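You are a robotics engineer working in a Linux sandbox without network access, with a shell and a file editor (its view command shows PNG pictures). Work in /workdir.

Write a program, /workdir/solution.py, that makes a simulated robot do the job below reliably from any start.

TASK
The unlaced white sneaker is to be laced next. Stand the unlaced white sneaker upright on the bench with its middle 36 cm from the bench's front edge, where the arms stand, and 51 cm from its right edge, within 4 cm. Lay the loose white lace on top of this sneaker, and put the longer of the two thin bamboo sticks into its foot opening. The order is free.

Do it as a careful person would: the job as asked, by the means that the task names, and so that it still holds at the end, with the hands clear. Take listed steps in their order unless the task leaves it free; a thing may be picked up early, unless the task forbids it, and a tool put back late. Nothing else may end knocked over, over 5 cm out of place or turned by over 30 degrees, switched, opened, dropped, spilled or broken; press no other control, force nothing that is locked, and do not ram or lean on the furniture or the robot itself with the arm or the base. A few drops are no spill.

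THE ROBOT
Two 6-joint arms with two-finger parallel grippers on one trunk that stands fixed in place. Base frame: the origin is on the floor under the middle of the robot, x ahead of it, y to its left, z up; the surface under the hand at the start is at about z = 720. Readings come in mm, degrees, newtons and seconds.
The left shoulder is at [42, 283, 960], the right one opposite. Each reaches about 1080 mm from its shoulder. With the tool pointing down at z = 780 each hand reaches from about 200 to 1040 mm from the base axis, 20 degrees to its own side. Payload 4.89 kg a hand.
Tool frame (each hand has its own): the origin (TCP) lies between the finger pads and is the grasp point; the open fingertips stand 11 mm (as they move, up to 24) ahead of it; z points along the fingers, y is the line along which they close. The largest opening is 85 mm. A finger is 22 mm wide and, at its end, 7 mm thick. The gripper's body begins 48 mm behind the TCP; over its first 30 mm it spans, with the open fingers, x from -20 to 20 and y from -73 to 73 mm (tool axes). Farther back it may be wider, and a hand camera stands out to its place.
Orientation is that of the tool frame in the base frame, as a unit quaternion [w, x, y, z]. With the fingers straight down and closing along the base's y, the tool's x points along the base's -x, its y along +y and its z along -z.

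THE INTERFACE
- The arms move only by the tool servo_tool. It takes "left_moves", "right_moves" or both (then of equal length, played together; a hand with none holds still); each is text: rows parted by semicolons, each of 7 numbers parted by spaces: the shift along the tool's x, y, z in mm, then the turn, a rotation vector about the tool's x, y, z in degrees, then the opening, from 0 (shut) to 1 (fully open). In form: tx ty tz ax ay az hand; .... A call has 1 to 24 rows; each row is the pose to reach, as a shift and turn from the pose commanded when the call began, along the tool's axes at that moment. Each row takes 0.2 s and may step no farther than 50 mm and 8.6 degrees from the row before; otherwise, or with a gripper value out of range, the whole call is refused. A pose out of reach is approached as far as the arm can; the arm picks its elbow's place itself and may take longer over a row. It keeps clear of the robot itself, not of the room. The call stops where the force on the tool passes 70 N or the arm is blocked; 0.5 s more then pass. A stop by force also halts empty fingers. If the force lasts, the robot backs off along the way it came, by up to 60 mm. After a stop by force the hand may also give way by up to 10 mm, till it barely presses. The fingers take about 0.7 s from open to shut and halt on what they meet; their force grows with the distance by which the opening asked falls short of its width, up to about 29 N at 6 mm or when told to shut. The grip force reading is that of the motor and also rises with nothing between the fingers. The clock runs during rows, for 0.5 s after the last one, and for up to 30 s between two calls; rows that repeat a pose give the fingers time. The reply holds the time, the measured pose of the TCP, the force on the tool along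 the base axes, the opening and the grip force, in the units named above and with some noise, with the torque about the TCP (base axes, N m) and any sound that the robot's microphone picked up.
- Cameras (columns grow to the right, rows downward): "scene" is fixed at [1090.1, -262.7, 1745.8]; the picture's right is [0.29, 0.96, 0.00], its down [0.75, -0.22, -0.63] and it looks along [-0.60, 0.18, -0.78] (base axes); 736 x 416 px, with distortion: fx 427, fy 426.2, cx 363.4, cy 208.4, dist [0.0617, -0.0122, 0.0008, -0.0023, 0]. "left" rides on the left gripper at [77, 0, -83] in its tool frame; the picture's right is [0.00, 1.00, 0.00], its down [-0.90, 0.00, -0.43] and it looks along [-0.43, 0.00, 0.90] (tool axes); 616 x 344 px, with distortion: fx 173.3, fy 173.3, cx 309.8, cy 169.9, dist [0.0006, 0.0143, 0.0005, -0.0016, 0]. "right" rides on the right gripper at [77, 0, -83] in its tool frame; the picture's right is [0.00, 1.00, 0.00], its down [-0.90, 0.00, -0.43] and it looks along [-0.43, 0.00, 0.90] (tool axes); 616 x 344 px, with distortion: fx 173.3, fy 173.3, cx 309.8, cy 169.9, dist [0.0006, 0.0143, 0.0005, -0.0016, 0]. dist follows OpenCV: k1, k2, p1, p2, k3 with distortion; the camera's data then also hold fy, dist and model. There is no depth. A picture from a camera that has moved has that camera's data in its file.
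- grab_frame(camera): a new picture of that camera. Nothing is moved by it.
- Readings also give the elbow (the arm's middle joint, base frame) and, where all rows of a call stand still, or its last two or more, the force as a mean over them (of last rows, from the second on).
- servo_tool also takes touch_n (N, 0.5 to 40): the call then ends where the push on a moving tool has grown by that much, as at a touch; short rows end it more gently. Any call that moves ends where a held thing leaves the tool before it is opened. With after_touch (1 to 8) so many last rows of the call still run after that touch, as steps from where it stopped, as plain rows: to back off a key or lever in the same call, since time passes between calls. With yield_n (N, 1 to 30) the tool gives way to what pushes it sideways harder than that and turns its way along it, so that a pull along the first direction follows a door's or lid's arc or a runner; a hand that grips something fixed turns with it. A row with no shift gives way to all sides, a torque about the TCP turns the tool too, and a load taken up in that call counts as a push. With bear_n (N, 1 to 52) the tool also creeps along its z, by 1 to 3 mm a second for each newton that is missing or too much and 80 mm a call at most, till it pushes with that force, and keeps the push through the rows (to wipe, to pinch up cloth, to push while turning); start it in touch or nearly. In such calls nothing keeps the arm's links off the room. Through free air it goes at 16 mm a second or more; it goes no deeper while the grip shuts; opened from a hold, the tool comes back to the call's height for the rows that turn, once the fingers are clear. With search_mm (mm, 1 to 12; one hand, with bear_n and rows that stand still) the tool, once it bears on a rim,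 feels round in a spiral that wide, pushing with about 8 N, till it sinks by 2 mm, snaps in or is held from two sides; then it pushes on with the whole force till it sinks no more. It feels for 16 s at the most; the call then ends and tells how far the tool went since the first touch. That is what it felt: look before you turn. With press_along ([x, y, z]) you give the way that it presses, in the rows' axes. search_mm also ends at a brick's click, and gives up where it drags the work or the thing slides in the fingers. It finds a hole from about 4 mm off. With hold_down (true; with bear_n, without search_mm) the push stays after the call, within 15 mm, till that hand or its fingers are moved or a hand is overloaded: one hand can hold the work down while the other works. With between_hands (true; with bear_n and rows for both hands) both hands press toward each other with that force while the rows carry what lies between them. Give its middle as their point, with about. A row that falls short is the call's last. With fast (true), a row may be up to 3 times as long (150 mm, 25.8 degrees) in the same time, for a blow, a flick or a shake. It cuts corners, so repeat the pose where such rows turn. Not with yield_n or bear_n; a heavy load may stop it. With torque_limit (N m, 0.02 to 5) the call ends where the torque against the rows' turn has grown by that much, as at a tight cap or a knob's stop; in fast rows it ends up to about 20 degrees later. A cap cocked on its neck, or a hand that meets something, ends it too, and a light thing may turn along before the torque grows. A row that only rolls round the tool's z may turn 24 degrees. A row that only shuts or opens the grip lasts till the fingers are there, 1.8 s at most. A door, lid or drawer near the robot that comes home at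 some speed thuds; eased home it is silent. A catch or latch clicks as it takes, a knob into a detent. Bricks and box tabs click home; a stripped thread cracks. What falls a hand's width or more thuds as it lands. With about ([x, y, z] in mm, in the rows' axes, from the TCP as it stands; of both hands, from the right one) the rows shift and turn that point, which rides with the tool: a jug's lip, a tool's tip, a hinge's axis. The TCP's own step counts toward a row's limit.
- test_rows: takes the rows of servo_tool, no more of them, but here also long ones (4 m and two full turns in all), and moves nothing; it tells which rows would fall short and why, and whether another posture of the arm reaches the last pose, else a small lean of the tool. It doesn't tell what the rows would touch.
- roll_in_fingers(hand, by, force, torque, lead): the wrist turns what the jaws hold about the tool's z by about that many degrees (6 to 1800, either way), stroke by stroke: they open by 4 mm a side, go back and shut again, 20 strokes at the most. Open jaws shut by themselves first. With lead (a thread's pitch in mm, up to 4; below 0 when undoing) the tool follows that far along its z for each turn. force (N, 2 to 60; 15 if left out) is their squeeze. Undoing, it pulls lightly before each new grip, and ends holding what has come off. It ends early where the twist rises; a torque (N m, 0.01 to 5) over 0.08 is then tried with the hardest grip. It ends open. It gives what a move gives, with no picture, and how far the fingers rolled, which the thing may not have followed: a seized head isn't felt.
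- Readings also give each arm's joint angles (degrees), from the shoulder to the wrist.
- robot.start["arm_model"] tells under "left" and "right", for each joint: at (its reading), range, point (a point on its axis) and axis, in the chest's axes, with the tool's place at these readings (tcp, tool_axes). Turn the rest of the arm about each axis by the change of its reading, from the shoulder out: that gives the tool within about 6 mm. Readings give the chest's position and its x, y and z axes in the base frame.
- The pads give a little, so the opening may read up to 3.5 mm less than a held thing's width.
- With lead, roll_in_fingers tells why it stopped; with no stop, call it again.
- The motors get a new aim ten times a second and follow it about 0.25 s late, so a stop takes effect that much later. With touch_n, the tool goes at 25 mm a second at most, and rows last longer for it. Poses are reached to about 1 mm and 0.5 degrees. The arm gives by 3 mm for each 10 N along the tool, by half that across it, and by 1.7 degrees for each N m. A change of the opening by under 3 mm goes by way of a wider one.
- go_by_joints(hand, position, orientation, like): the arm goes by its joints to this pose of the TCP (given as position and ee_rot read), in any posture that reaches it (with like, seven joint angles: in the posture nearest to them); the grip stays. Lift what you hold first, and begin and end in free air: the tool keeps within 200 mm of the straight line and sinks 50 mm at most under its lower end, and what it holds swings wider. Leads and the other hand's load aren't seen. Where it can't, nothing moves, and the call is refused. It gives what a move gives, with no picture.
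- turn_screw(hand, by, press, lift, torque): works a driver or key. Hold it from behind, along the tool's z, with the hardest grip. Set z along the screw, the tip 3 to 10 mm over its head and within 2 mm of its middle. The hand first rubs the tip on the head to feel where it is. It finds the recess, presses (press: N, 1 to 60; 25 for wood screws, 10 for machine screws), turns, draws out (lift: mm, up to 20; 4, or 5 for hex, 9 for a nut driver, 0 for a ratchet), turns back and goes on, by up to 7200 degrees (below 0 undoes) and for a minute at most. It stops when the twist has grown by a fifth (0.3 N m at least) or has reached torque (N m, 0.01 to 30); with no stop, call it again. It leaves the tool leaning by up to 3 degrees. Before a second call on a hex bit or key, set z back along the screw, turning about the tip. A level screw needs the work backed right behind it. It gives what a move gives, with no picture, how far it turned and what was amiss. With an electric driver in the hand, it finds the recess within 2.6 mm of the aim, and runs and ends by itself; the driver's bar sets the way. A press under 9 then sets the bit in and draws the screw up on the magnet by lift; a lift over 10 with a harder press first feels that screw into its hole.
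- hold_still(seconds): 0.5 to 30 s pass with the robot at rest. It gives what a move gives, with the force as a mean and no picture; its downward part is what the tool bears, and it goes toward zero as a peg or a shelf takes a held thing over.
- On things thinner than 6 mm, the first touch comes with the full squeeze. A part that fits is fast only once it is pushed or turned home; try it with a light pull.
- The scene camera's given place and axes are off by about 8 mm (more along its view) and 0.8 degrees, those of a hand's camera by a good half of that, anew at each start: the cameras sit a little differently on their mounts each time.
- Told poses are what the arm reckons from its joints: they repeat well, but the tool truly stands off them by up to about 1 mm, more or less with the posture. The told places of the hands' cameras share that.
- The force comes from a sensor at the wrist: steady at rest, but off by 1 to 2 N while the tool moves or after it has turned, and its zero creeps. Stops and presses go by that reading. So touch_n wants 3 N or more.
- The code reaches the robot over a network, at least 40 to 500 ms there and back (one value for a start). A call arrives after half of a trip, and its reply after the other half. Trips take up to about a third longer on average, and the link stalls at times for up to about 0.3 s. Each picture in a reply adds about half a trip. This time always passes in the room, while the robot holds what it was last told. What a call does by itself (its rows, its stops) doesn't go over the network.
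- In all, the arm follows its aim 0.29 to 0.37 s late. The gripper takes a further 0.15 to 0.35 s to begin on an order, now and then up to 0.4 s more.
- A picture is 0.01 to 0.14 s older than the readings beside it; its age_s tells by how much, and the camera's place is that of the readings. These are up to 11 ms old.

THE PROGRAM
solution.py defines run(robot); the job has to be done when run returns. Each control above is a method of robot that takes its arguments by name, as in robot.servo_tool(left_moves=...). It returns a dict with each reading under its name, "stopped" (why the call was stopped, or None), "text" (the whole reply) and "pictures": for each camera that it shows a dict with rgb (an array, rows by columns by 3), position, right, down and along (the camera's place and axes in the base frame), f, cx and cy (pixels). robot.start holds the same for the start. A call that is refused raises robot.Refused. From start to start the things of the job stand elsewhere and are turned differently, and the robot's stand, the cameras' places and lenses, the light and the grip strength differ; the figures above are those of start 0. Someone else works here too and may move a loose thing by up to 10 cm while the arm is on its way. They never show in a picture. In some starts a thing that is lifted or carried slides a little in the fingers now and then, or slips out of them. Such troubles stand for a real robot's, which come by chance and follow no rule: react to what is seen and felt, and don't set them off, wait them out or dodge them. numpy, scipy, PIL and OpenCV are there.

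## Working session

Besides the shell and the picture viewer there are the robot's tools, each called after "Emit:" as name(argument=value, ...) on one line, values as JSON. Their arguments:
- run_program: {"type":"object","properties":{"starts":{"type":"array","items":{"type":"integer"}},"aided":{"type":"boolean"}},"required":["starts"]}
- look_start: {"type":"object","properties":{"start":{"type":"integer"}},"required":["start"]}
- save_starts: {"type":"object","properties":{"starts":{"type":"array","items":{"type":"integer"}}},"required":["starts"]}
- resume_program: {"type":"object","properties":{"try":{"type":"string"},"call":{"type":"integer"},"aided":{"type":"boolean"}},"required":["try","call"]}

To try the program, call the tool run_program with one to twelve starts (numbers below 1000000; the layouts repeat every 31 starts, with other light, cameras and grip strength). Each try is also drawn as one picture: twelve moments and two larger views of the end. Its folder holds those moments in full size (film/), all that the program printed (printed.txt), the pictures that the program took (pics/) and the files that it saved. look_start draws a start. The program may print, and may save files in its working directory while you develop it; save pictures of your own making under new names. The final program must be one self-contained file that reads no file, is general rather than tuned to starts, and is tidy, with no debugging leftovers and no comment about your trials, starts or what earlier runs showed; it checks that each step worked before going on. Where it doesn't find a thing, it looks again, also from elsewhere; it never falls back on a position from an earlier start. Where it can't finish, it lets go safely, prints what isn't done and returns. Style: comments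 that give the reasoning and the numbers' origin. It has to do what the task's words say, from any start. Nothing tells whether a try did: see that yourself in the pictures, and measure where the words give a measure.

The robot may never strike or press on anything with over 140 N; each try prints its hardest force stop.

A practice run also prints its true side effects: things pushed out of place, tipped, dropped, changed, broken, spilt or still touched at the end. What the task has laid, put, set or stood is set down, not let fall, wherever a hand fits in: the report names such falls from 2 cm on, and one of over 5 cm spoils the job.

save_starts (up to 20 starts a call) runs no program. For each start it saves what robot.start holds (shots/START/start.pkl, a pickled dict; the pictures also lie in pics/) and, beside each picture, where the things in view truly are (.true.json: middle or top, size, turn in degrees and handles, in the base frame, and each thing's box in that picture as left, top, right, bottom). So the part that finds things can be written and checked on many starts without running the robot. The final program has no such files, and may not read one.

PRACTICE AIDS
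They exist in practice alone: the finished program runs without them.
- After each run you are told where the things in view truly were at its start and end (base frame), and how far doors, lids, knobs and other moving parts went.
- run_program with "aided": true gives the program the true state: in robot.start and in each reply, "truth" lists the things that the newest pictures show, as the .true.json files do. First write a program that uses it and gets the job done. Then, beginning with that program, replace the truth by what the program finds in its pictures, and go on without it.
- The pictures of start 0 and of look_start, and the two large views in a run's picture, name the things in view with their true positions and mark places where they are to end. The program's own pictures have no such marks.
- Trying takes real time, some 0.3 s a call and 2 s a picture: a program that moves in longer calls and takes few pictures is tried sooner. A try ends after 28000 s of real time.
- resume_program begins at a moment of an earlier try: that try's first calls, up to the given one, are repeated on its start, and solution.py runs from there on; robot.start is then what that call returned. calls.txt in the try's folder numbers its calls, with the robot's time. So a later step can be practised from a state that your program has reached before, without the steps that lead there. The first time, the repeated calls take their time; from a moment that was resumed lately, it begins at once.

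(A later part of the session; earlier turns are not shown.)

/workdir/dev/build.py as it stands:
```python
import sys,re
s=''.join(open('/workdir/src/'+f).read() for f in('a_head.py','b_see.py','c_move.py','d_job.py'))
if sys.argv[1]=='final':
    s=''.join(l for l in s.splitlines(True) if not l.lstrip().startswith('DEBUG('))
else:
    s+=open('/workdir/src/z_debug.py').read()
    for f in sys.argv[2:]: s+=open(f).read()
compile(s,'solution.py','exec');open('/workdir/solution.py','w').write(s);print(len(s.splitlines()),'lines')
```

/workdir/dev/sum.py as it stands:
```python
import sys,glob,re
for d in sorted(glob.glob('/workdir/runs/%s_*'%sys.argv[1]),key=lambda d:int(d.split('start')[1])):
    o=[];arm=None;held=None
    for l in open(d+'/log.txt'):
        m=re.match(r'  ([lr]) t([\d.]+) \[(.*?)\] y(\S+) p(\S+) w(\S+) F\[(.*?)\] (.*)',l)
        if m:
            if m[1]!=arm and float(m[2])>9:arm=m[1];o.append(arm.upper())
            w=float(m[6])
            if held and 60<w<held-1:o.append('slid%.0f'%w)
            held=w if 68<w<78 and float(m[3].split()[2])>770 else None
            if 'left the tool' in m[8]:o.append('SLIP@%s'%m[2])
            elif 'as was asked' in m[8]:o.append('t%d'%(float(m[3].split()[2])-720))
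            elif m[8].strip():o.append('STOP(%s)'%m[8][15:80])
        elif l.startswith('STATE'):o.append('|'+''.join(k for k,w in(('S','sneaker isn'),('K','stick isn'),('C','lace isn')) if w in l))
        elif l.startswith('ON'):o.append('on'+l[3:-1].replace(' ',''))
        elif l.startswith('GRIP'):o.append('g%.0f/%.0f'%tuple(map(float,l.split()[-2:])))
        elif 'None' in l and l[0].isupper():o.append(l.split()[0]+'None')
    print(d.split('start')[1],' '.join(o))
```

```bash
cd /workdir && python3 dev/sum.py 030; grep -E "^(HEEL|UNDER|COIL|OFFSET|STATE|GRIP)" runs/030_start155/log.txt | cut -c1-150; grep -A8 -E "^OFFSET" runs/030_start155/log.txt | cut -c1-120
```

```text
155 R L R |KC g65/0 g65/0 t23 t23 on[0.030,0.029] |KC g65/0 g64/0 t23 t23 t23 on[0.022,0.027] |C g-30/0 g-30/0 on[0.024,0.023] |C g150/0 g150/0 t29 t28 on[0.032,0.021] |C g-80/0 g-70/0 t102 t102 on[0.233,0.152] |
STATE Place(x=539.748, y=-126.350, yaw=90.140) ["the stick isn't in the foot opening", "the lace isn't on the sneaker"]
GRIP -0.421 40.118 [547.8  74.  744. ] 65.074 0.0
GRIP -0.426 40.278 [548.1  74.1 744. ] 64.753 0.0
OFFSET
HEEL [0.058, -0.160]
STATE Place(x=540.010, y=-126.628, yaw=90.286) ["the stick isn't in the foot opening", "the lace isn't on the sneaker"]
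GRIP -0.426 40.467 [548.9  74.2 744. ] 64.765 0.0
GRIP -0.431 40.614 [549.3  74.4 744. ] 64.437 0.0
HEEL [0.594, 0.614]
STATE Place(x=539.639, y=-126.411, yaw=90.066) ["the lace isn't on the sneaker"]
GRIP 16.415 115.118 [ 349.5 -256.7  744. ] -30.0 0.0
GRIP 16.264 114.398 [ 350.2 -256.9  744. ] -30.0 0.0
OFFSET
COIL 60.831
STATE Place(x=539.773, y=-126.236, yaw=90.258) ["the lace isn't on the sneaker"]
GRIP 19.041 87.064 [ 349.2 -256.7  744. ] 150.0 0.0
GRIP 20.107 85.521 [ 351.3 -257.5  744. ] 150.0 0.0
COIL 2.230
OFFSET
UNDER 0 0
STATE Place(x=539.563, y=-126.560, yaw=89.967) ["the lace isn't on the sneaker"]
GRIP 16.821 91.736 [ 351.8 -251.5  744. ] -80.0 0.0
GRIP 16.689 91.636 [ 353.5 -253.3  744. ] -70.0 0.0
COIL 4.188
UNDER 5 5
STATE Place(x=539.808, y=-126.614, yaw=89.946) []
OFFSET
  r t113.3 [ 344.8 -334.7  950.1] y90 p40 w3.6 F[ 4.7 -0.8 -2.8] 
  r t115.5 [ 464.4 -335.   949.6] y90 p40 w3.6 F[ 4.5 -0.8 -1.7] 
  r t121.1 [ 464.5 -249.9  861.6] y90 p40 w3.6 F[-0.6 -0.1  0.2] 
  r t122.5 [ 464.9 -243.1  854.6] y90 p40 w3.6 F[ 0.8  0.  -1.3] 
  PIC 9
HEEL [0.058, -0.160]
  r t125.7 [ 465.1 -335.1  948.7] y90 p40 w3.6 F[ 0.6 -0.4 -1. ] 
  r t130.1 [546.2  75.4 909.7] y65 p0 w3.6 F[-1.6 -0.2  0.8] 
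--
OFFSET
  r t222.0 [ 350.6 -312.   745. ] y-30 p0 w85.2 F[-0.8 -1.2 -0.1] 
  PIC 22
lace 0.306 2016.0
COIL 60.831
  r t224.5 [ 350.1 -311.5  909.4] y-30 p0 w85.2 F[ 0.  -1.2 -1.1] 
  r t227.2 [ 651.  -213.   940.9] y-35 p27 w85.2 F[ 2.6  1.2 -1.7] 
  PIC 23
  r t230.7 [ 534.2 -140.3  992.7] y35 p-17 w85.2 F[-5.3 -0.9 -2.1] 
--
OFFSET
  r t276.3 [465.  -65.5 915.4] y-90 p-18 w6.3 F[ 8.1 -2.7  9.5] 
  r t278.8 [464.1 -65.4 849.2] y-90 p-18 w6.3 F[ 8.8 -1.7  9.3] 
  PIC 30
UNDER 0 0
  r t280.5 [464.  -65.9 910.2] y-90 p-18 w6.3 F[ 7.6 -2.3  8.8] 
  r t285.5 [ 387.5 -195.3  910.3] y72 p-6 w6.0 F[ 1.8 -0.3  1.1] 
  r t288.4 [ 351.  -257.7  909.7] y150 p0 w6.0 F[ 1.2 -0.1 -0.5] 
  r t295.9 [ 352.2 -257.2  749.6] y150 p0 w6.0 F[-0.9 -0.9  0.7] stopped in row 18 (right hand): the force on the tool c
```

View /workdir/runs/030_start155/film.png

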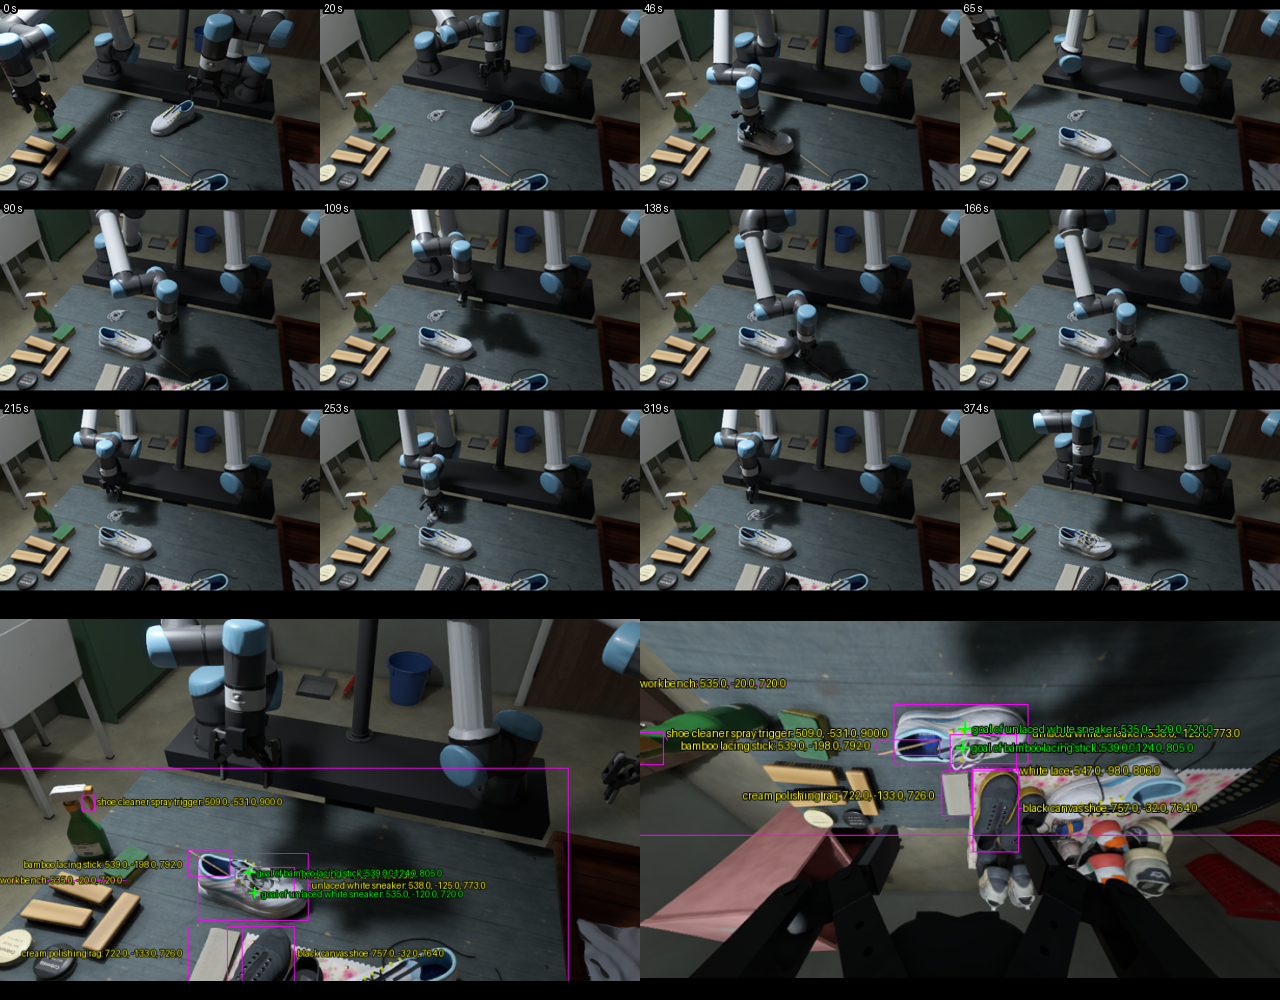

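```bash
cd /workdir && python3 dev/build.py final && grep -n -iE "debug|trial|start [0-9]|earlier|pickle|open\(" solution.py; timeout 300 python3 dev/mock.py 1; sed -n '665,1159p' solution.py
```

```text
1159 lines
Done: the sneaker stands at its place, with the stick in it and the lace on top.
        return self.holds

    def park(self):
        """Takes the hand out to its own side, out of the other one's way."""
        self.rise(PARK_Z, step=40)
        self.travel(np.array([380.0, 600.0 * self.sign, PARK_Z]), 0.0)

    def picture(self):
        data = self.robot.grab_frame(camera=self.side)["pictures"][self.side]
        return Picture(data, self.mount, self.width > 80)

    def look_at(self, target, distance, yaw=0.0, lean=5.0):
        """A picture of target, looking along yaw and leaning from straight down by lean.

        The middle of the part that the gripper leaves free lies 5 degrees off the fingers' line.
        """
        ray = np.sin(np.radians(lean)) * heading(yaw) - np.cos(np.radians(lean)) * UP
        self.travel(target - distance * ray - tool_axes(yaw, 5 - lean) @ CAMERA, yaw, 5 - lean)
        return self.picture()


# ---------------------------------------------------------------------------- the job

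# Just behind its tongue the sneaker is 74 wide, so the fingers (85) fit round it, and they
# stay clear of the stick and the lace.
SNEAKER_GRIP, SNEAKER_WIDTH = np.array([-45.0, -1.0, 64.0]), 74.0
# High enough to pass over the lace's coil (25), low enough to land on its sole if it slips.
SNEAKER_LIFT = 38.0
# The stick is held 140 from its tip, between the very fingertips, pointing away from the camera.
STICK_TIP = np.array([-140.0, 0.0, 22.0])
# With its tip on the insole under the tongue the stick rests on the heel's collar at about 32
# degrees. It goes in steeper, so that the fingers stay over the collar, and settles by 1 cm.
RESTING_SLOPE, STICK_SLOPE = 32.0, 40.0
OVER_OPENING, ON_INSOLE = np.array([-95.0, 0.0, 122.0]), np.array([-2.0, 0.0, INSOLE])
# How far the fingertips stand ahead of the TCP at each opening as they close. The last two
# steps add 1 to 2, as the strands need room under them when they are squeezed.
CLOSING_ARC = ((68, 17.4), (60, 19.2), (51, 20.6), (42, 21.8), (32, 23.2), (23, 24.8), (15, 26.0))
# On the middle of the tongue the loops keep the coil from sliding off.
LACE_REST, TONGUE_SLOPE = np.array([25.0, 0.0, 77.0]), 18.0
# From this far beside the sneaker's middle line, the camera sees it past what the hand holds.
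BESIDE = 120.0
# Of the 40 that the task allows, this much may be used up; the rest is for errors in seeing.
GOAL_SLACK = 20.0
# Views (yaw, lean) of the sneaker from both sides, slanted so that the hand's shadow misses
# it, and roughly where the wrist is for them, from the sneaker.
VIEW_PAIRS = (((35, 22), (-35, -22)), ((-25, 25), (25, -18)), ((60, 12), (0, -25)))
VIEWING_WRISTS = np.array([(-90.0, -60.0, 0.0), (190.0, -130.0, 0.0)])


class Job:
    """The steps of the job, and what the pictures last showed of it."""

    def __init__(self, robot):
        self.arm, self.idle = Arm(robot, "right"), Arm(robot, "left")
        self.bench = self.goal = self.sneaker = None
        self.stick_in = self.lace_on = False
        self.failed_grips, self.doubted = [], []

    def not_done(self):
        placed = self.sneaker is not None and self.sneaker.distance(self.goal) < GOAL_SLACK
        return [text for done, text in ((placed, "the sneaker isn't at its place"),
                                        (self.stick_in, "the stick isn't in the foot opening"),
                                        (self.lace_on, "the lace isn't on the sneaker")) if not done]

    def do(self):
        self.idle.park()
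        self.find_bench()
        self.find_sneaker()
        left_at, given_up, astray = {}, [], None
        # Three steps and a last look do the job; the other rounds are for what goes wrong.
        for _ in range(30):
            steps = (self.put_stick_in, self.stick_in), (self.lay_lace, self.lace_on)
            step = next((step for step, done in steps if not done and step not in given_up), None)
            # A thing that has gone astray may lie hidden against the sneaker, which could be
            # stood on it. So it is fetched before the sneaker is put right.
            if (step is None or step != astray) and (route := self.plan_route()):
                self.move_sneaker(*route)
            elif step is not None:
                try:
                    grip = step(left_at.get(step))
                    astray = None if self.put_back(grip) else step
                    left_at[step] = Place.under(self.arm.position)
                except Missing as reason:
                    print(reason)
                    given_up.append(step)
            elif self.withdraw():
                return
            self.inspect()
        raise Unfinished("Too many attempts failed.")

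    def use_hand_for(self, *points):
        """Changes hands if the points are hard to reach for this one and easier for the other."""
        if self.arm.strain(points) > max(REACH_SLACK, self.idle.strain(points)):
            self.arm.park()
            self.arm, self.idle = self.idle, self.arm
            self.arm.travel(np.r_[points[0][:2], PARK_Z], 0.0)
            if self.sneaker is not None and not self.arm.mount.any():
                self.sneaker = self.measure_sneaker(self.sneaker)[0] or self.sneaker

    # ------------------------------------------------------------------ looking

    def find_bench(self):
        """Looks down beside the right shoulder for the corner, then again from right over it."""
        for x, y in ((230, -640), (330, -800), (380, -480), (200, -950), (400, -250)):
            rough = find_bench_corner(self.arm.look_at(Place(x, y).origin, 450, lean=-5))
            if rough is not None:
                self.bench = find_bench_corner(self.arm.look_at(rough.to_base([150, -5, 0]), 450))
            if self.bench is not None:
                self.goal = Place.under(self.bench.to_base([FROM_FRONT, FROM_RIGHT, 0]))
                return
        raise Unfinished("The bench's front right corner wasn't found.")

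    def search(self, seen=None):
        """Pictures, each with the area it shows: where a thing was last seen, then the whole bench."""
        # From 500 up a picture covers about 760, so these four overlap on all that the arms reach.
        areas = [Place.under(self.bench.to_base([x, y, 0]))
                 for x, y in ((200, 620), (420, 700), (200, 350), (200, 900))]
        for yaw, lean in ((0, 5), (-50, -10), (50, 20)):
            if seen is not None:
                yield self.arm.look_at(seen.origin, 400, yaw, lean), seen
            for area in areas:
                yield self.arm.look_at(area.origin, 500, yaw, lean), area

    def measure_sneaker(self, rough, views=VIEW_PAIRS[0]):
        """Looks at a sneaker from two sides; gives its place (None if they disagree) and the pictures.

        The first time that a hand does this, and whenever its views differ a little, it also
        corrects its camera's pose by the sneaker.
        """
        arm = self.arm
        pictures = [arm.look_at(rough.to_base([-10, 0, 70]), 280, *view)
                    for view in sorted(views, key=lambda view: abs(view[0] - arm.yaw))]
        places = [track_sneaker(picture, rough) for picture in pictures]
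        if None in places or places[0].distance(places[1]) > 20:
            return None, pictures
        if not arm.mount.any() or places[0].distance(places[1]) > 5:
            arm.mount = pictures[0].mount = pictures[1].mount = fit_mount(pictures, places)
        return track_sneaker(pictures[1], places[1]), pictures

    def find_sneaker(self):
        """Finds the white sneaker whose tongue no lace crosses."""
        laced = []
        for picture, area in self.search():
            # A white sneaker in plain view scores about 0.7; half of that is worth a closer look.
            for rough in sneaker_candidates(picture, area, 400, 180, 0.35):
                if any(rough.distance(other) < 60 for other in laced):
                    continue
                self.use_hand_for(*rough.origin + VIEWING_WRISTS)
                place, pictures = self.measure_sneaker(rough)
                if place is None:
                    continue
                if max(crossings(view, place) for view in pictures) < LACED:
                    self.sneaker = place
                    return
                laced.append(place)
        raise Unfinished("The unlaced white sneaker wasn't found.")

    def sneaker_stayed(self, picture, slack=6.0):
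        """Updates the sneaker's place from the picture; tells whether it is seen where it was."""
        before, now = self.sneaker, track_sneaker(picture, self.sneaker)
        self.sneaker = now or before
        return now is not None and now.distance(before) < slack and abs(wrap(now.yaw - before.yaw)) < 5

    def inspect(self):
        """Sees where the sneaker stands, and whether the stick is in it and the lace on it.

        What should be there but isn't seen is looked for again from other sides.
        """
        expected = np.array([self.stick_in, self.lace_on])
        seen, stands = np.zeros(2, bool), False
        # A stick that has been put in may slide on till it lies flat on the insole.
        slopes = (RESTING_SLOPE, 0.0) if self.stick_in else (RESTING_SLOPE,)
        for views in VIEW_PAIRS:
            self.use_hand_for(*self.sneaker.origin + VIEWING_WRISTS)
            place, pictures = self.measure_sneaker(self.sneaker, views)
            if place is None:
                self.sneaker_stayed(self.arm.look_at(self.sneaker.origin, 430))
                continue
            self.sneaker, stands = place, True
            seen |= [any(stick_in_opening(pictures, place, slope) for slope in slopes),
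                     lace_on_top(pictures, self.bench, place)]
            if (seen >= expected).all():
                break
        self.stick_in, self.lace_on = seen
        if not stands:
            self.sneaker = None
            raise Unfinished("The sneaker isn't seen standing upright any more.")

    def withdraw(self):
        """Takes the hand well clear; tells whether all is then still as it was inspected."""
        picture = self.arm.look_at(self.sneaker.origin, 420, lean=20)
        return (self.sneaker_stayed(picture, 10)
                and not (self.lace_on and lace_fell(picture, self.bench, self.sneaker))
                and not (self.stick_in and stick_fell(picture, self.bench, self.sneaker)))

    # ------------------------------------------------------------------ the sneaker

    def plan_route(self, keep_off=None):
        """Where to turn the sneaker and where to set it down, or None if it is best left standing.

        The toe is to point left: along the bench, either wrist can line the stick and the lace
        up with it. The sneaker goes as near to its place as there is room. If one of those two
        lies there, or keep_off is a grip that it must leave free, it goes the rest of the way later.
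        """
        off = self.sneaker.distance(self.goal)
        may_stay = keep_off is None and (65 < self.sneaker.yaw < 115 or self.lace_on)
        if may_stay and off < GOAL_SLACK:
            return None
        area = Place.under(self.bench.to_base([220, FROM_RIGHT + 60, 0]))
        picture = self.arm.look_at(area.origin, 540)
        self.sneaker_stayed(picture)
        room = free_room(picture, area, self.bench, self.sneaker)
        sole = SKIN[SKIN[:, 2] == 0]
        sole = np.vstack([sole, sole / 2])

        def cost(place):
            # 12 of room round the sole covers the errors in seeing; any lack outweighs distance.
            lack = max(0.0, 12 - room(place.to_base(sole)).min())
            if keep_off is not None:
                lack += max(0.0, 25 - keep_off.clearance(place))
            return place.distance(self.goal) + 0.2 * abs(place.yaw - 90) + 20 * lack

        shifts = (0, -7, 7, -14, 14, -30, 30, -50, 50, -80, 80, -120, 120, -170, 170)
        end = min((Place(self.goal.x + dx, self.goal.y + dy, yaw)
                   for dx in shifts for dy in shifts for yaw in (90, 75, 105)), key=cost)
        if may_stay and off < end.distance(self.goal) + 5:
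            return None
        # Turning sweeps a circle of 138; with little turning to do, the direct way will serve.
        spots = area.grid((-150, 150), (-300, 300), 15.0).reshape(-1, 3)
        detour = sum(np.linalg.norm(spots - place.origin, axis=1) ** 2 for place in (self.sneaker, end))
        needed = 165 if abs(wrap(end.yaw - self.sneaker.yaw)) > 30 or off > 130 else 0
        spot = spots[np.argmin(np.sqrt(detour) + 10 * np.maximum(needed - room(spots), 0))]
        return spot, end

    def move_sneaker(self, spot, end):
        """One attempt to carry the sneaker to spot, turn it there and stand it at end."""
        self.use_hand_for(self.sneaker.to_base(SNEAKER_GRIP), spot, end.to_base(SNEAKER_GRIP))
        arm = self.arm
        for _ in range(4):
            grip = self.sneaker.to_base(SNEAKER_GRIP)
            # The camera goes on the toe's side, away from the stick, if the wrist allows.
            backward = wrap(self.sneaker.yaw - 180)
            allowed = backward < 90 and all(arm.reaches(np.r_[point[:2], grip[2]], backward)
                                            for point in (grip, spot))
            offset = -180.0 if allowed else 0.0
            arm.travel(grip + 130 * UP, wrap(self.sneaker.yaw + offset))
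            if self.sneaker_stayed(arm.picture()):
                break
        else:
            return
        grip = self.sneaker.to_base(SNEAKER_GRIP)
        arm.move(grip + 75 * UP, wrap(self.sneaker.yaw + offset), step=25, rest=2)
        if not arm.feel(grip, 6, step=5):
            return
        # Asking for 8 less than its width gives the full squeeze. The sneaker narrows upward, so
        # fingers told to shut would drag it along by its collar if it slid down in them.
        arm.shut(width=SNEAKER_WIDTH - 8)
        middle = (self.sneaker.origin - grip) @ arm.axes
        for position, yaw, step in ((self.sneaker.origin, None, 8), (spot, None, 20),
                                    (spot, end.yaw + offset, 20), (end.origin, None, 20)):
            if (abs(arm.width - SNEAKER_WIDTH) > 5
                    or not arm.move(position + SNEAKER_LIFT * UP, yaw, step=step, point=middle)):
                break
        self.sneaker = Place.under(arm.position + arm.axes @ middle, wrap(arm.yaw - offset))
        if arm.holds:
            # It may have slid in the fingers, so it goes down by feel; 16 N is well over its weight.
            arm.feel(np.r_[arm.position[:2], grip[2] - 1], 16, step=3)
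        arm.move(opening=1.0, rest=3)

    # ------------------------------------------------------------------ fetching

    def make_room(self, grip):
        """Takes the sneaker out of the way of this grip."""
        self.move_sneaker(*self.plan_route(grip))
        self.inspect()

    def search_and_uncover(self, last_seen):
        """The search, and then once more with the sneaker moved off the place where it stands."""
        yield from self.search(last_seen)
        covered = self.sneaker
        self.make_room(Grip(covered.origin + FINGERTIP * UP, covered.yaw, 0.0, WIDEST))
        yield from self.search(covered)

    def hover_over(self, name, last_seen, find, grips_for):
        """Finds the stick or the lace and lines the hand up over it; gives the grip as seen from there.

        What is found from afar is looked at from right above before the hand comes down.
        """
        for picture, area in self.search_and_uncover(last_seen):
            points, grip = find(picture, area, 380, self.bench, self.sneaker), None
            for _ in range(0 if points is None else 6):
                area = Place.under(points)
                if grip is None:
                    self.use_hand_for(area.origin, self.sneaker.origin)
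                    picture = self.arm.look_at(area.origin, 350, np.clip(self.arm.yaw, -50, 50))
                else:
                    self.arm.travel(np.r_[grip.hover[:2], TRAVEL_Z], grip.yaw, grip.pitch)
                    self.arm.move(grip.hover, step=25)
                    picture = self.arm.picture()
                points = find(picture, area, 200, self.bench, self.sneaker)
                if points is None:
                    break
                before, grip = grip, self.best_grip(grips_for(points), grip)
                if grip.clearance(self.sneaker) < 3:
                    self.make_room(grip)
                    grip = None
                elif before is not None and np.linalg.norm(grip.hover - before.hover) < 25:
                    self.arm.move(grip.hover, grip.yaw, grip.pitch, grip.width / WIDEST, rest=2)
                    return grip
        raise Missing(f"The {name} wasn't found.")

    def best_grip(self, choices, chosen=None):
        """The best of (cost, grip) that the hand reaches with 10 to spare.

        A lack of room counts against a grip, and so does having failed with it. A small bonus
        keeps the hand from swinging round to a grip that is just as good as the chosen one.
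        """
        def alike(grip, other):
            return (np.linalg.norm(grip.position - other.position) < 20
                    and abs(grip.yaw - other.yaw) < 25)

        def rating(choice):
            cost, grip = choice
            return (cost - min(grip.clearance(self.sneaker), 8)
                    + 5 * sum(alike(grip, failed) for failed in self.failed_grips)
                    - 2 * (chosen is not None and alike(grip, chosen)))

        for _, grip in sorted(choices, key=rating):
            if self.arm.reaches(grip.position - 10 * UP, grip.yaw, grip.pitch):
                return grip
        raise Missing("A thing lies out of reach.")

    def carry_to_sneaker(self, offset):
        """Brings what is held beside the sneaker and makes sure of the sneaker's place from there."""
        arm = self.arm
        if not arm.rise(step=14):
            return False
        for _ in range(3):
            yaw = wrap(self.sneaker.yaw + offset)
            camera = self.sneaker.to_base([0, BESIDE, 290]) - 15 * heading(yaw)
            position = camera - tool_axes(yaw) @ CAMERA
            if not (arm.holds and arm.move(position, yaw, 0.0, step=25, rest=2)):
                return False
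            if self.sneaker_stayed(arm.picture()):
                return arm.holds
        return False

    def still_there(self, place, shows):
        """A last look before the fingers shut or open, in case someone has just moved the thing.

        The hand or its shadow may hide it, so a place that was doubted and found again is trusted.
        """
        trusted = any(place.distance(other) < 10 for other in self.doubted)
        if trusted or shows(self.arm.picture(), place):
            return True
        self.doubted.append(place)
        return False

    def put_back(self, grip):
        """If the hand still holds a thing, lays it back where it was taken from and tells so."""
        arm = self.arm
        if not arm.holds:
            return False
        if np.linalg.norm(arm.position - grip.position) > 10:
            arm.rise()
            arm.move(np.r_[grip.position[:2], TRAVEL_Z], grip.yaw, grip.pitch, step=25)
            arm.feel(grip.position, 6, step=10)
        arm.move(opening=grip.width / WIDEST, rest=3)
        return True

    # ------------------------------------------------------------------ the stick

    @staticmethod
    def stick_grips(ends):
        """(cost, grip) for either end; the camera is better on the robot's side, off the clutter."""
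        for tip, other in (ends, ends[::-1]):
            yaw = angle_of(tip - other)
            position = ends.mean(axis=0) + STICK_LENGTH / 2 * heading(yaw) - tool_axes(yaw) @ STICK_TIP
            yield -heading(yaw)[0], Grip(position, yaw, 0.0, 21.0)

    def pinch_stick(self, grip):
        """The stick is only 4 thick, so the fingertips feel for the bench and shut right there."""
        arm = self.arm
        return (arm.feel(grip.position + 8 * UP, 6, step=15)
                and not arm.feel(grip.position - 6 * UP, 4, step=1.5)
                and arm.shut() and arm.width < 7)

    def put_stick_in(self, last_seen):
        """One attempt; gives the grip that was tried."""
        grip = self.hover_over("longer stick", last_seen, find_stick, self.stick_grips)
        arm = self.arm
        if not self.pinch_stick(grip):
            self.failed_grips.append(grip)
        elif self.carry_to_sneaker(0):
            # It is tilted beside the sneaker, so that its tip can't catch the tongue.
            beside, over = self.sneaker.to_base([OVER_OPENING + (0, BESIDE, 0), OVER_OPENING])
            if (arm.move(beside, self.sneaker.yaw, STICK_SLOPE, step=25, turn=6, point=STICK_TIP)
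                    and arm.move(over, step=25, rest=2, point=STICK_TIP) and arm.holds):
                arm.feel(self.sneaker.to_base(ON_INSOLE), 4, step=6, point=STICK_TIP)
                # The collar is 80 high at its lowest; a tip 25 under that is inside.
                tip = self.sneaker.to_own(arm.position + arm.axes @ STICK_TIP)
                if tip[2] < 55 and self.still_there(self.sneaker, heel_under_fingers):
                    # Opened by only 25, the fingers guide the stick onto the middle of the collar.
                    arm.move(opening=0.3, rest=3)
                    arm.move(arm.position - 50 * arm.axes[:, 2], step=12)
                    self.stick_in = True
                else:
                    arm.move(over, step=12, point=STICK_TIP)
        return grip

    # ------------------------------------------------------------------ the lace

    @staticmethod
    def lace_grips(points):
        """(cost, grip) all round; the open fingers best gather the coil across its narrow way.

        Close to the robot the arm gets down to the bench only with the hand leaning.
        """
        for yaw in np.arange(-170.0, 171.0, 10.0):
            frame = Place.under(points, yaw)
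            along, across, _ = frame.to_own(points).T
            sides = np.percentile(across[np.argsort(abs(along))[:len(along) // 3]], [1, 99])
            # Loose ends are better on the camera's side, where the toe will bear them.
            cost = across.std() + 0.1 * (along.max() + along.min()) + max(np.ptp(sides) - 68, 0)
            for pitch in (0.0, 15.0, -15.0, 30.0, -30.0):
                # A leaning fingertip (22 wide) stands on its corner.
                axes = tool_axes(yaw, pitch)
                tips = frame.to_base([0, sides.mean(), 11 * abs(axes[2, 0])])
                yield cost + 0.08 * abs(pitch), Grip(tips - FINGERTIP * axes[:, 2], yaw, pitch, WIDEST)

    def coil_between_fingers(self, picture, place):
        """Whether the coil's middle is within 20 of theirs; from so near they hide part of it."""
        points = find_lace(picture, place, 150, self.bench, self.sneaker, share=0.2)
        return points is not None and place.distance(Place.under(points)) < 20

    def gather_lace(self, grip):
        """Sweeps the whole coil together; a turn left hanging would pull it off the sneaker.

        The hand follows the fingertips' arc step by step, so that they just brush the bench. If
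        they push with more than 5 N, as on a strand, it eases off; the arm gives 1 mm for 4 N.
        """
        arm = self.arm
        tips = Place.under(grip.position + FINGERTIP * arm.axes[:, 2])
        if not (arm.feel(grip.position, 8, step=15)
                and self.still_there(tips, self.coil_between_fingers)):
            return False
        free, eased = arm.push, 0.0
        for width, ahead in CLOSING_ARC:
            deeper = FINGERTIP - ahead - eased
            arm.move(grip.position + deeper * arm.axes[:, 2], opening=width / WIDEST)
            eased += max(arm.push - free - 5, 0) / 4
        return arm.shut(arm.position + UP)

    def lay_lace(self, last_seen):
        """One attempt; gives the grip that was tried."""
        grip = self.hover_over("white lace", last_seen, find_lace, self.lace_grips)
        arm = self.arm
        if not self.gather_lace(grip):
            self.failed_grips.append(grip)
        elif self.carry_to_sneaker(-180):
            rest, tips = self.sneaker.to_base(LACE_REST), np.array([0.0, 0.0, FINGERTIP])
            yaw = wrap(self.sneaker.yaw - 180)
            # The coil reaches up to 70 from the fingertips, so it comes in higher than that.
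            if (arm.move(rest + 95 * UP, yaw, -TONGUE_SLOPE, step=20, rest=3, point=tips)
                    and arm.move(rest + 30 * UP, step=10, rest=2, point=tips)
                    and arm.holds and self.still_there(self.sneaker, loops_under_fingers)):
                arm.feel(rest - 6 * UP, 3, step=2.2, point=tips)
                # Opened in steps, the bunched coil spreads without springing off.
                position = arm.position + 2 * UP
                for opening in (0.25, 0.4, 0.6, 1.0):
                    arm.move(position, opening=opening)
                arm.rise(step=10)
                self.lace_on = True
        return grip

    def let_go(self):
        """Sets down whatever is still held, right where it is, and takes the hand clear."""
        arm = self.arm
        if arm.holds:
            arm.move(np.r_[arm.position[:2], BENCH_Z + FINGERTIP], step=10, touch_n=6)
            arm.move(opening=min(1.0, arm.width / WIDEST + 0.3), rest=3)
        arm.rise(TRAVEL_Z + 100)


def run(robot):
    job = Job(robot)
    try:
        job.do()
    except (Unfinished, robot.Refused) as reason:
        print(reason)
        job.let_go()
    if job.not_done():
        print(f"Not finished: {'; '.join(job.not_done())}.")
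    else:
        print("Done: the sneaker stands at its place, with the stick in it and the lace on top.")
```

```bash
cd /workdir && cp solution.py dev/final_031.py && cp -r src dev/src_031 && md5sum solution.py
```

```text
6cef1b8baa843cdb6b82c618e4ee6c53  solution.py
```

Emit:
run_program(starts=[20,21,22,23,24,25,26,27,28,29,30])

```text
start 20: the program ran to its end; ended at 229 s after 119 calls; force stops 0; side effects: none; picture: runs/031_start20/film.png
truly, at the start (base frame, mm): unlaced white sneaker middle [391.0, 69.0, 773.0], turned 90.0 degrees; workbench top [585.0, 30.0, 720.0], turned -90.0 degrees; white lace middle [401.0, -207.0, 727.0]; bamboo lacing stick middle [620.0, 175.0, 722.0], turned 65.0 degrees; shoe cleaner spray trigger middle [559.0, -481.0, 900.0], turned to -0.0 degrees (shut 0.0, open 20.0); sponge middle [600.0, -400.0, 736.0]; shoe cleaner spray middle [570.0, -510.0, 832.0], turned -70.0 degrees
truly, at the end (base frame, mm): unlaced white sneaker middle [571.0, -75.0, 773.0], turned 90.0 degrees; workbench top [585.0, 30.0, 720.0], turned -90.0 degrees; white lace middle [573.0, -48.0, 803.0]; bamboo lacing stick middle [574.0, -148.0, 792.0], turned 90.0 degrees; cream polishing rag middle [772.0, -83.0, 726.0], its own corners [[693.0, -57.0, 723.0], [695.0, -58.0, 729.0], [844.0, -47.0, 729.0], [842.0, -44.0, 723.0]], 55% lying open; black canvas shoe middle [807.0, 18.0, 764.0], turned 169.0 degrees; shoe cleaner spray trigger middle [559.0, -481.0, 900.0], turned to -0.0 degrees (shut 0.0, open 20.0)
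truly, parts that move: shoe cleaner spray trigger turns from 0 (shut) to 20 (open) degrees: -0 at the start, -0 to -0 on the way, -0 at the end
Done: the sneaker stands at its place, with the stick in it and the lace on top.

start 21: the program ran to its end; ended at 229 s after 114 calls; force stops 0; side effects: none; picture: runs/031_start21/film.png
truly, at the start (base frame, mm): unlaced white sneaker middle [340.0, 136.0, 773.0], turned -87.0 degrees; workbench top [485.0, -70.0, 720.0], turned -90.0 degrees; white lace middle [301.0, -307.0, 727.0]; bamboo lacing stick middle [520.0, 75.0, 722.0], turned 65.0 degrees; striped lace middle [629.0, 247.0, 750.0]; white sneaker middle [641.0, 195.0, 773.0], turned -54.0 degrees; cream polishing rag middle [672.0, -183.0, 726.0], its own corners [[593.0, -157.0, 723.0], [595.0, -158.0, 729.0], [744.0, -147.0, 729.0], [742.0, -144.0, 723.0]], 55% lying open; black canvas shoe middle [707.0, -82.0, 764.0], turned 169.0 degrees; beige skate shoe middle [900.0, 375.0, 867.0], turned 19.0 degrees; black canvas shoe middle [768.0, 10.0, 764.0], turned -6.0 degrees; blue palm brush middle [799.0, 182.0, 735.0], turned -65.0 degrees; brown dusting brush middle [655.0, -435.0, 737.0], turned -2.0 degrees; orange-heeled running shoe middle [941.0, 288.0, 849.0], turned 11.0 degrees; beige skate shoe middle [880.0, 407.0, 777.0], turned 13.0 degrees; shoe cleaner spray trigger middle [459.0, -581.0, 900.0], turned to -0.0 degrees (shut 0.0, open 20.0)
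truly, at the end (base frame, mm): unlaced white sneaker middle [479.0, -171.0, 773.0], turned 90.0 degrees; workbench top [485.0, -70.0, 720.0], turned -90.0 degrees; white lace middle [477.0, -155.0, 806.0]; bamboo lacing stick middle [480.0, -245.0, 792.0], turned 90.0 degrees; cream polishing rag middle [672.0, -183.0, 726.0], its own corners [[593.0, -157.0, 723.0], [595.0, -158.0, 729.0], [744.0, -147.0, 729.0], [742.0, -144.0, 723.0]], 55% lying open; black canvas shoe middle [707.0, -82.0, 764.0], turned 169.0 degrees; shoe cleaner spray trigger middle [459.0, -581.0, 900.0], turned to -0.0 degrees (shut 0.0, open 20.0)
truly, parts that move: shoe cleaner spray trigger turns from 0 (shut) to 20 (open) degrees: -0 at the start, -0 to -0 on the way, -0 at the end
Done: the sneaker stands at its place, with the stick in it and the lace on top.

start 22: the program ran to its end; ended at 245 s after 115 calls; force stops 0; side effects: none; picture: runs/031_start22/film.png
truly, at the start (base frame, mm): unlaced white sneaker middle [258.0, 64.0, 773.0], turned 91.0 degrees; workbench top [535.0, -20.0, 720.0], turned -90.0 degrees; white lace middle [351.0, -257.0, 727.0]; bamboo lacing stick middle [570.0, 125.0, 722.0], turned 65.0 degrees; striped lace middle [679.0, 297.0, 750.0]; white sneaker middle [691.0, 245.0, 773.0], turned -54.0 degrees; shoe cleaner spray trigger middle [509.0, -531.0, 900.0], turned to -0.0 degrees (shut 0.0, open 20.0); brown dusting brush middle [705.0, -385.0, 737.0], turned -2.0 degrees; blue palm brush middle [849.0, 232.0, 735.0], turned -65.0 degrees; sponge middle [550.0, -450.0, 736.0]; cream polishing rag middle [722.0, -133.0, 726.0], its own corners [[643.0, -107.0, 723.0], [645.0, -108.0, 729.0], [794.0,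 -97.0, 729.0], [792.0, -94.0, 723.0]], 55% lying open; black canvas shoe middle [818.0, 60.0, 764.0], turned -6.0 degrees; black lace middle [881.0, 161.0, 742.0]; shoe cleaner spray middle [520.0, -560.0, 832.0], turned -70.0 degrees; beige skate shoe middle [950.0, 425.0, 867.0], turned 19.0 degrees
truly, at the end (base frame, mm): unlaced white sneaker middle [529.0, -113.0, 773.0], turned 90.0 degrees; workbench top [535.0, -20.0, 720.0], turned -90.0 degrees; white lace middle [531.0, -87.0, 803.0]; bamboo lacing stick middle [531.0, -187.0, 792.0], turned 91.0 degrees; cream polishing rag middle [722.0, -133.0, 726.0], its own corners [[643.0, -107.0, 723.0], [645.0, -108.0, 729.0], [794.0, -97.0, 729.0], [792.0, -94.0, 723.0]], 55% lying open; black canvas shoe middle [757.0, -32.0, 764.0], turned 169.0 degrees; shoe cleaner spray trigger middle [509.0, -531.0, 900.0], turned to -0.0 degrees (shut 0.0, open 20.0)
truly, parts that move: shoe cleaner spray trigger turns from 0 (shut) to 20 (open) degrees: -0 at the start, -0 to -0 on the way, -0 at the end
Done: the sneaker stands at its place, with the stick in it and the lace on top.

start 23: the program ran to its end; ended at 332 s after 172 calls; force stops 0; side effects: none; picture: runs/031_start23/film.png
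truly, at the start (base frame, mm): unlaced white sneaker middle [312.0, 274.0, 773.0], turned 87.0 degrees; workbench top [585.0, 30.0, 720.0], turned -90.0 degrees; white lace middle [401.0, -207.0, 727.0]; bamboo lacing stick middle [620.0, 175.0, 722.0], turned 65.0 degrees; striped lace middle [729.0, 347.0, 750.0]; white sneaker middle [741.0, 295.0, 773.0], turned -54.0 degrees
truly, at the end (base frame, mm): unlaced white sneaker middle [582.0, -70.0, 773.0], turned 90.0 degrees; white lace middle [585.0, -45.0, 804.0]; bamboo lacing stick middle [583.0, -141.0, 791.0], turned 91.0 degrees; cream polishing rag middle [772.0, -83.0, 726.0], its own corners [[693.0, -57.0, 723.0], [695.0, -58.0, 729.0], [844.0, -46.0, 729.0], [842.0, -44.0, 723.0]], 55% lying open; black canvas shoe middle [807.0, 19.0, 764.0], turned 169.0 degrees; shoe cleaner spray trigger middle [560.0, -481.0, 900.0], turned to -0.0 degrees (shut 0.0, open 20.0)
truly, parts that move: shoe cleaner spray trigger turns from 0 (shut) to 20 (open) degrees: -0 at the start, -0 to -0 on the way, -0 at the end
Done: the sneaker stands at its place, with the stick in it and the lace on top.

start 24: the program ran to its end; ended at 260 s after 130 calls; force stops 0; side effects: none; picture: runs/031_start24/film.png
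truly, at the start (base frame, mm): unlaced white sneaker middle [371.0, 146.0, 773.0], turned 46.0 degrees; workbench top [585.0, 30.0, 720.0], turned -90.0 degrees; white lace middle [401.0, -207.0, 727.0]; bamboo lacing stick middle [620.0, 175.0, 722.0], turned 65.0 degrees; striped lace middle [729.0, 347.0, 750.0]; white sneaker middle [741.0, 295.0, 773.0], turned -54.0 degrees; shoe cleaner spray trigger middle [560.0, -481.0, 900.0], turned to -0.0 degrees (shut 0.0, open 20.0); blue palm brush middle [899.0, 282.0, 735.0], turned -65.0 degrees
truly, at the end (base frame, mm): unlaced white sneaker middle [576.0, -68.0, 773.0], turned 90.0 degrees; white lace middle [580.0, -43.0, 802.0]; bamboo lacing stick middle [574.0, -126.0, 787.0], turned 91.0 degrees; cream polishing rag middle [772.0, -83.0, 726.0], its own corners [[693.0, -57.0, 723.0], [695.0, -58.0, 729.0], [844.0, -46.0, 729.0], [842.0, -44.0, 723.0]], 55% lying open; black canvas shoe middle [807.0, 19.0, 764.0], turned 169.0 degrees; shoe cleaner spray trigger middle [560.0, -481.0, 900.0], turned to -0.0 degrees (shut 0.0, open 20.0)
truly, parts that move: shoe cleaner spray trigger turns from 0 (shut) to 20 (open) degrees: -0 at the start, -0 to -0 on the way, -0 at the end
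Done: the sneaker stands at its place, with the stick in it and the lace on top.

start 25: the program ran to its end; ended at 295 s after 129 calls; force stops 0; side effects: none; picture: runs/031_start25/film.png
truly, at the start (base frame, mm): unlaced white sneaker middle [379.0, 93.0, 773.0], turned -46.0 degrees; workbench top [535.0, -20.0, 720.0], turned -90.0 degrees; white lace middle [351.0, -257.0, 727.0]; bamboo lacing stick middle [570.0, 125.0, 722.0], turned 65.0 degrees; striped lace middle [679.0, 297.0, 750.0]; white sneaker middle [691.0, 245.0, 773.0], turned -54.0 degrees; beige skate shoe middle [950.0, 425.0, 867.0], turned 19.0 degrees; orange-heeled running shoe middle [991.0, 338.0, 849.0], turned 11.0 degrees; blue palm brush middle [849.0, 232.0, 735.0], turned -65.0 degrees; beige skate shoe middle [930.0, 457.0, 777.0], turned 13.0 degrees; black lace middle [881.0, 161.0, 742.0]; orange-heeled running shoe middle [955.0, 372.0, 771.0], turned 7.0 degrees; shoe cleaner spray trigger middle [509.0, -531.0, 900.0], turned to -0.0 degrees (shut 0.0, open 20.0); black lace middle [887.0, 176.0, 730.0]; short bamboo stick middle [907.0, 230.0, 722.0], turned 84.0 degrees; black canvas shoe middle [818.0, 60.0, 764.0], turned -6.0 degrees
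truly, at the end (base frame, mm): unlaced white sneaker middle [545.0, -119.0, 773.0], turned 90.0 degrees; workbench top [535.0, -20.0, 720.0], turned -90.0 degrees; white lace middle [551.0, -96.0, 804.0]; bamboo lacing stick middle [547.0, -195.0, 793.0], turned 90.0 degrees; cream polishing rag middle [722.0, -133.0, 726.0], its own corners [[643.0, -107.0, 723.0], [645.0, -108.0, 729.0], [794.0, -97.0, 729.0], [792.0, -94.0, 723.0]], 55% lying open; black canvas shoe middle [757.0, -32.0, 764.0], turned 169.0 degrees; shoe cleaner spray trigger middle [509.0, -531.0, 900.0], turned to -0.0 degrees (shut 0.0, open 20.0)
truly, parts that move: shoe cleaner spray trigger turns from 0 (shut) to 20 (open) degrees: -0 at the start, -0 to -0 on the way, -0 at the end
Done: the sneaker stands at its place, with the stick in it and the lace on top.

start 26: the program ran to its end; ended at 252 s after 130 calls; force stops 0; side effects: none; picture: runs/031_start26/film.png
truly, at the start (base frame, mm): unlaced white sneaker middle [273.0, 141.0, 773.0], turned -87.0 degrees; workbench top [535.0, -20.0, 720.0], turned -90.0 degrees; white lace middle [351.0, -257.0, 727.0]; bamboo lacing stick middle [570.0, 125.0, 722.0], turned 65.0 degrees; striped lace middle [679.0, 297.0, 750.0]; white sneaker middle [691.0, 245.0, 773.0], turned -54.0 degrees; shoe cleaner spray trigger middle [510.0, -531.0, 900.0], turned to -0.0 degrees (shut 0.0, open 20.0); cream polishing rag middle [722.0, -133.0, 726.0], its own corners [[643.0, -107.0, 723.0], [645.0, -108.0, 729.0], [794.0, -96.0, 729.0], [792.0, -94.0, 723.0]], 55% lying open; black canvas shoe middle [757.0, -31.0, 764.0], turned 169.0 degrees; brown dusting brush middle [705.0, -385.0, 737.0], turned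 -2.0 degrees; sponge middle [550.0, -450.0, 736.0]
truly, at the end (base frame, mm): unlaced white sneaker middle [536.0, -116.0, 773.0], turned 89.0 degrees; workbench top [535.0, -20.0, 720.0], turned -90.0 degrees; white lace middle [541.0, -89.0, 801.0]; bamboo lacing stick middle [537.0, -188.0, 792.0], turned 89.0 degrees; cream polishing rag middle [722.0, -133.0, 726.0], its own corners [[643.0, -107.0, 723.0], [645.0, -108.0, 729.0], [794.0, -96.0, 729.0], [792.0, -94.0, 723.0]], 55% lying open; black canvas shoe middle [757.0, -31.0, 764.0], turned 169.0 degrees; shoe cleaner spray trigger middle [510.0, -531.0, 900.0], turned to -0.0 degrees (shut 0.0, open 20.0)
truly, parts that move: shoe cleaner spray trigger turns from 0 (shut) to 20 (open) degrees: -0 at the start, -0 to -0 on the way, -0 at the end
Done: the sneaker stands at its place, with the stick in it and the lace on top.

start 27: the program ran to its end; ended at 205 s after 101 calls; force stops 0; side effects: none; picture: runs/031_start27/film.png
truly, at the start (base frame, mm): unlaced white sneaker middle [401.0, 46.0, 773.0], turned 131.0 degrees; workbench top [585.0, -20.0, 720.0], turned -90.0 degrees; white lace middle [401.0, -257.0, 727.0]; bamboo lacing stick middle [620.0, 125.0, 722.0], turned 65.0 degrees; white sneaker middle [741.0, 245.0, 773.0], turned -54.0 degrees; striped lace middle [729.0, 297.0, 750.0]; shoe cleaner spray trigger middle [559.0, -531.0, 900.0], turned to -0.0 degrees (shut 0.0, open 20.0); brown dusting brush middle [755.0, -385.0, 737.0], turned -2.0 degrees; sponge middle [600.0, -450.0, 736.0]; shoe cleaner spray middle [570.0, -560.0, 832.0], turned -70.0 degrees; cream polishing rag middle [772.0, -133.0, 726.0], its own corners [[693.0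, -107.0, 723.0], [695.0, -108.0, 729.0], [844.0, -97.0, 729.0], [842.0, -94.0, 723.0]], 55% lying open; blue palm brush middle [899.0, 232.0, 735.0], turned -65.0 degrees; black canvas shoe middle [868.0, 60.0, 764.0], turned -6.0 degrees; pale buffing brush middle [695.0, -510.0, 737.0], turned -95.0 degrees
truly, at the end (base frame, mm): unlaced white sneaker middle [572.0, -114.0, 773.0], turned 89.0 degrees; workbench top [585.0, -20.0, 720.0], turned -90.0 degrees; white lace middle [577.0, -88.0, 802.0]; bamboo lacing stick middle [574.0, -188.0, 793.0], turned 90.0 degrees; cream polishing rag middle [772.0, -133.0, 726.0], its own corners [[693.0, -107.0, 723.0], [695.0, -108.0, 729.0], [844.0, -97.0, 729.0], [842.0, -94.0, 723.0]], 55% lying open; black canvas shoe middle [807.0, -32.0, 764.0], turned 169.0 degrees; shoe cleaner spray trigger middle [559.0, -531.0, 900.0], turned to -0.0 degrees (shut 0.0, open 20.0)
truly, parts that move: shoe cleaner spray trigger turns from 0 (shut) to 20 (open) degrees: -0 at the start, -0 to -0 on the way, -0 at the end
Done: the sneaker stands at its place, with the stick in it and the lace on top.

start 28: the program ran to its end; ended at 199 s after 105 calls; force stops 0; side effects: none; picture: runs/031_start28/film.png
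truly, at the start (base frame, mm): unlaced white sneaker middle [337.0, 218.0, 773.0], turned 1.0 degrees; workbench top [485.0, 30.0, 720.0], turned -90.0 degrees; white lace middle [301.0, -207.0, 727.0]; bamboo lacing stick middle [520.0, 175.0, 722.0], turned 65.0 degrees; cream polishing rag middle [672.0, -83.0, 726.0], its own corners [[593.0, -57.0, 723.0], [595.0, -58.0, 729.0], [744.0, -47.0, 729.0], [742.0, -44.0, 723.0]], 55% lying open; striped lace middle [629.0, 347.0, 750.0]; white sneaker middle [641.0, 295.0, 773.0], turned -54.0 degrees; black canvas shoe middle [707.0, 18.0, 764.0], turned 169.0 degrees; shoe cleaner spray trigger middle [459.0, -481.0, 900.0], turned to -0.0 degrees (shut 0.0, open 20.0); brown dusting brush middle [655.0, -335.0, 737.0], turned -2.0 degrees; sponge middle [500.0, -400.0, 736.0]
truly, at the end (base frame, mm): unlaced white sneaker middle [491.0, -65.0, 773.0], turned 89.0 degrees; white lace middle [497.0, -40.0, 804.0]; bamboo lacing stick middle [492.0, -141.0, 793.0], turned 90.0 degrees; cream polishing rag middle [672.0, -83.0, 726.0], its own corners [[593.0, -57.0, 723.0], [595.0, -58.0, 729.0], [744.0, -47.0, 729.0], [742.0, -44.0, 723.0]], 55% lying open; black canvas shoe middle [707.0, 18.0, 764.0], turned 169.0 degrees; shoe cleaner spray trigger middle [459.0, -481.0, 900.0], turned to -0.0 degrees (shut 0.0, open 20.0)
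truly, parts that move: shoe cleaner spray trigger turns from 0 (shut) to 20 (open) degrees: -0 at the start, -0 to -0 on the way, -0 at the end
Done: the sneaker stands at its place, with the stick in it and the lace on top.

start 29: the program ran to its end; ended at 277 s after 143 calls; force stops 0; side effects: none; picture: runs/031_start29/film.png
truly, at the start (base frame, mm): unlaced white sneaker middle [339.0, 32.0, 773.0], turned 2.0 degrees; workbench top [585.0, -20.0, 720.0], turned -90.0 degrees; white lace middle [401.0, -257.0, 727.0]; bamboo lacing stick middle [620.0, 125.0, 722.0], turned 65.0 degrees; striped lace middle [729.0, 297.0, 750.0]; white sneaker middle [741.0, 245.0, 773.0], turned -54.0 degrees; shoe cleaner spray trigger middle [559.0, -531.0, 900.0], turned to -0.0 degrees (shut 0.0, open 20.0); blue palm brush middle [899.0, 232.0, 735.0], turned -65.0 degrees; beige skate shoe middle [1000.0, 425.0, 867.0], turned 19.0 degrees; sponge middle [600.0, -450.0, 736.0]
truly, at the end (base frame, mm): unlaced white sneaker middle [581.0, -113.0, 773.0], turned 89.0 degrees; workbench top [585.0, -20.0, 720.0], turned -90.0 degrees; white lace middle [586.0, -87.0, 803.0]; bamboo lacing stick middle [581.0, -182.0, 791.0], turned -91.0 degrees; cream polishing rag middle [772.0, -133.0, 726.0], its own corners [[693.0, -107.0, 723.0], [695.0, -108.0, 729.0], [844.0, -97.0, 729.0], [842.0, -94.0, 723.0]], 55% lying open; black canvas shoe middle [807.0, -32.0, 764.0], turned 169.0 degrees; shoe cleaner spray trigger middle [559.0, -531.0, 900.0], turned to -0.0 degrees (shut 0.0, open 20.0)
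truly, parts that move: shoe cleaner spray trigger turns from 0 (shut) to 20 (open) degrees: -0 at the start, -0 to -0 on the way, -0 at the end
Done: the sneaker stands at its place, with the stick in it and the lace on top.

start 30: the program ran to its end; ended at 194 s after 110 calls; force stops 0; side effects: none; picture: runs/031_start30/film.png
truly, at the start (base frame, mm): unlaced white sneaker middle [292.0, 29.0, 773.0], turned 51.0 degrees; workbench top [535.0, -70.0, 720.0], turned -90.0 degrees; white lace middle [351.0, -307.0, 727.0]; bamboo lacing stick middle [570.0, 75.0, 722.0], turned 65.0 degrees; shoe cleaner spray trigger middle [509.0, -581.0, 900.0], turned to -0.0 degrees (shut 0.0, open 20.0); shoe cleaner spray middle [520.0, -610.0, 832.0], turned -70.0 degrees; sponge middle [550.0, -500.0, 736.0]; brown dusting brush middle [705.0, -435.0, 737.0], turned -2.0 degrees; striped lace middle [679.0, 247.0, 750.0]; white sneaker middle [691.0, 195.0, 773.0], turned -54.0 degrees; pale buffing brush middle [645.0, -560.0, 737.0], turned -95.0 degrees
truly, at the end (base frame, mm): unlaced white sneaker middle [530.0, -165.0, 773.0], turned 88.0 degrees; workbench top [535.0, -70.0, 720.0], turned -90.0 degrees; white lace middle [535.0, -142.0, 803.0]; bamboo lacing stick middle [529.0, -239.0, 792.0], turned 88.0 degrees; cream polishing rag middle [722.0, -183.0, 726.0], its own corners [[643.0, -157.0, 723.0], [645.0, -158.0, 729.0], [794.0, -147.0, 729.0], [792.0, -144.0, 723.0]], 55% lying open; black canvas shoe middle [757.0, -82.0, 764.0], turned 169.0 degrees; shoe cleaner spray trigger middle [509.0, -581.0, 900.0], turned to -0.0 degrees (shut 0.0, open 20.0)
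truly, parts that move: shoe cleaner spray trigger turns from 0 (shut) to 20 (open) degrees: -0 at the start, -0 to -0 on the way, -0 at the end
Done: the sneaker stands at its place, with the stick in it and the lace on top.
```

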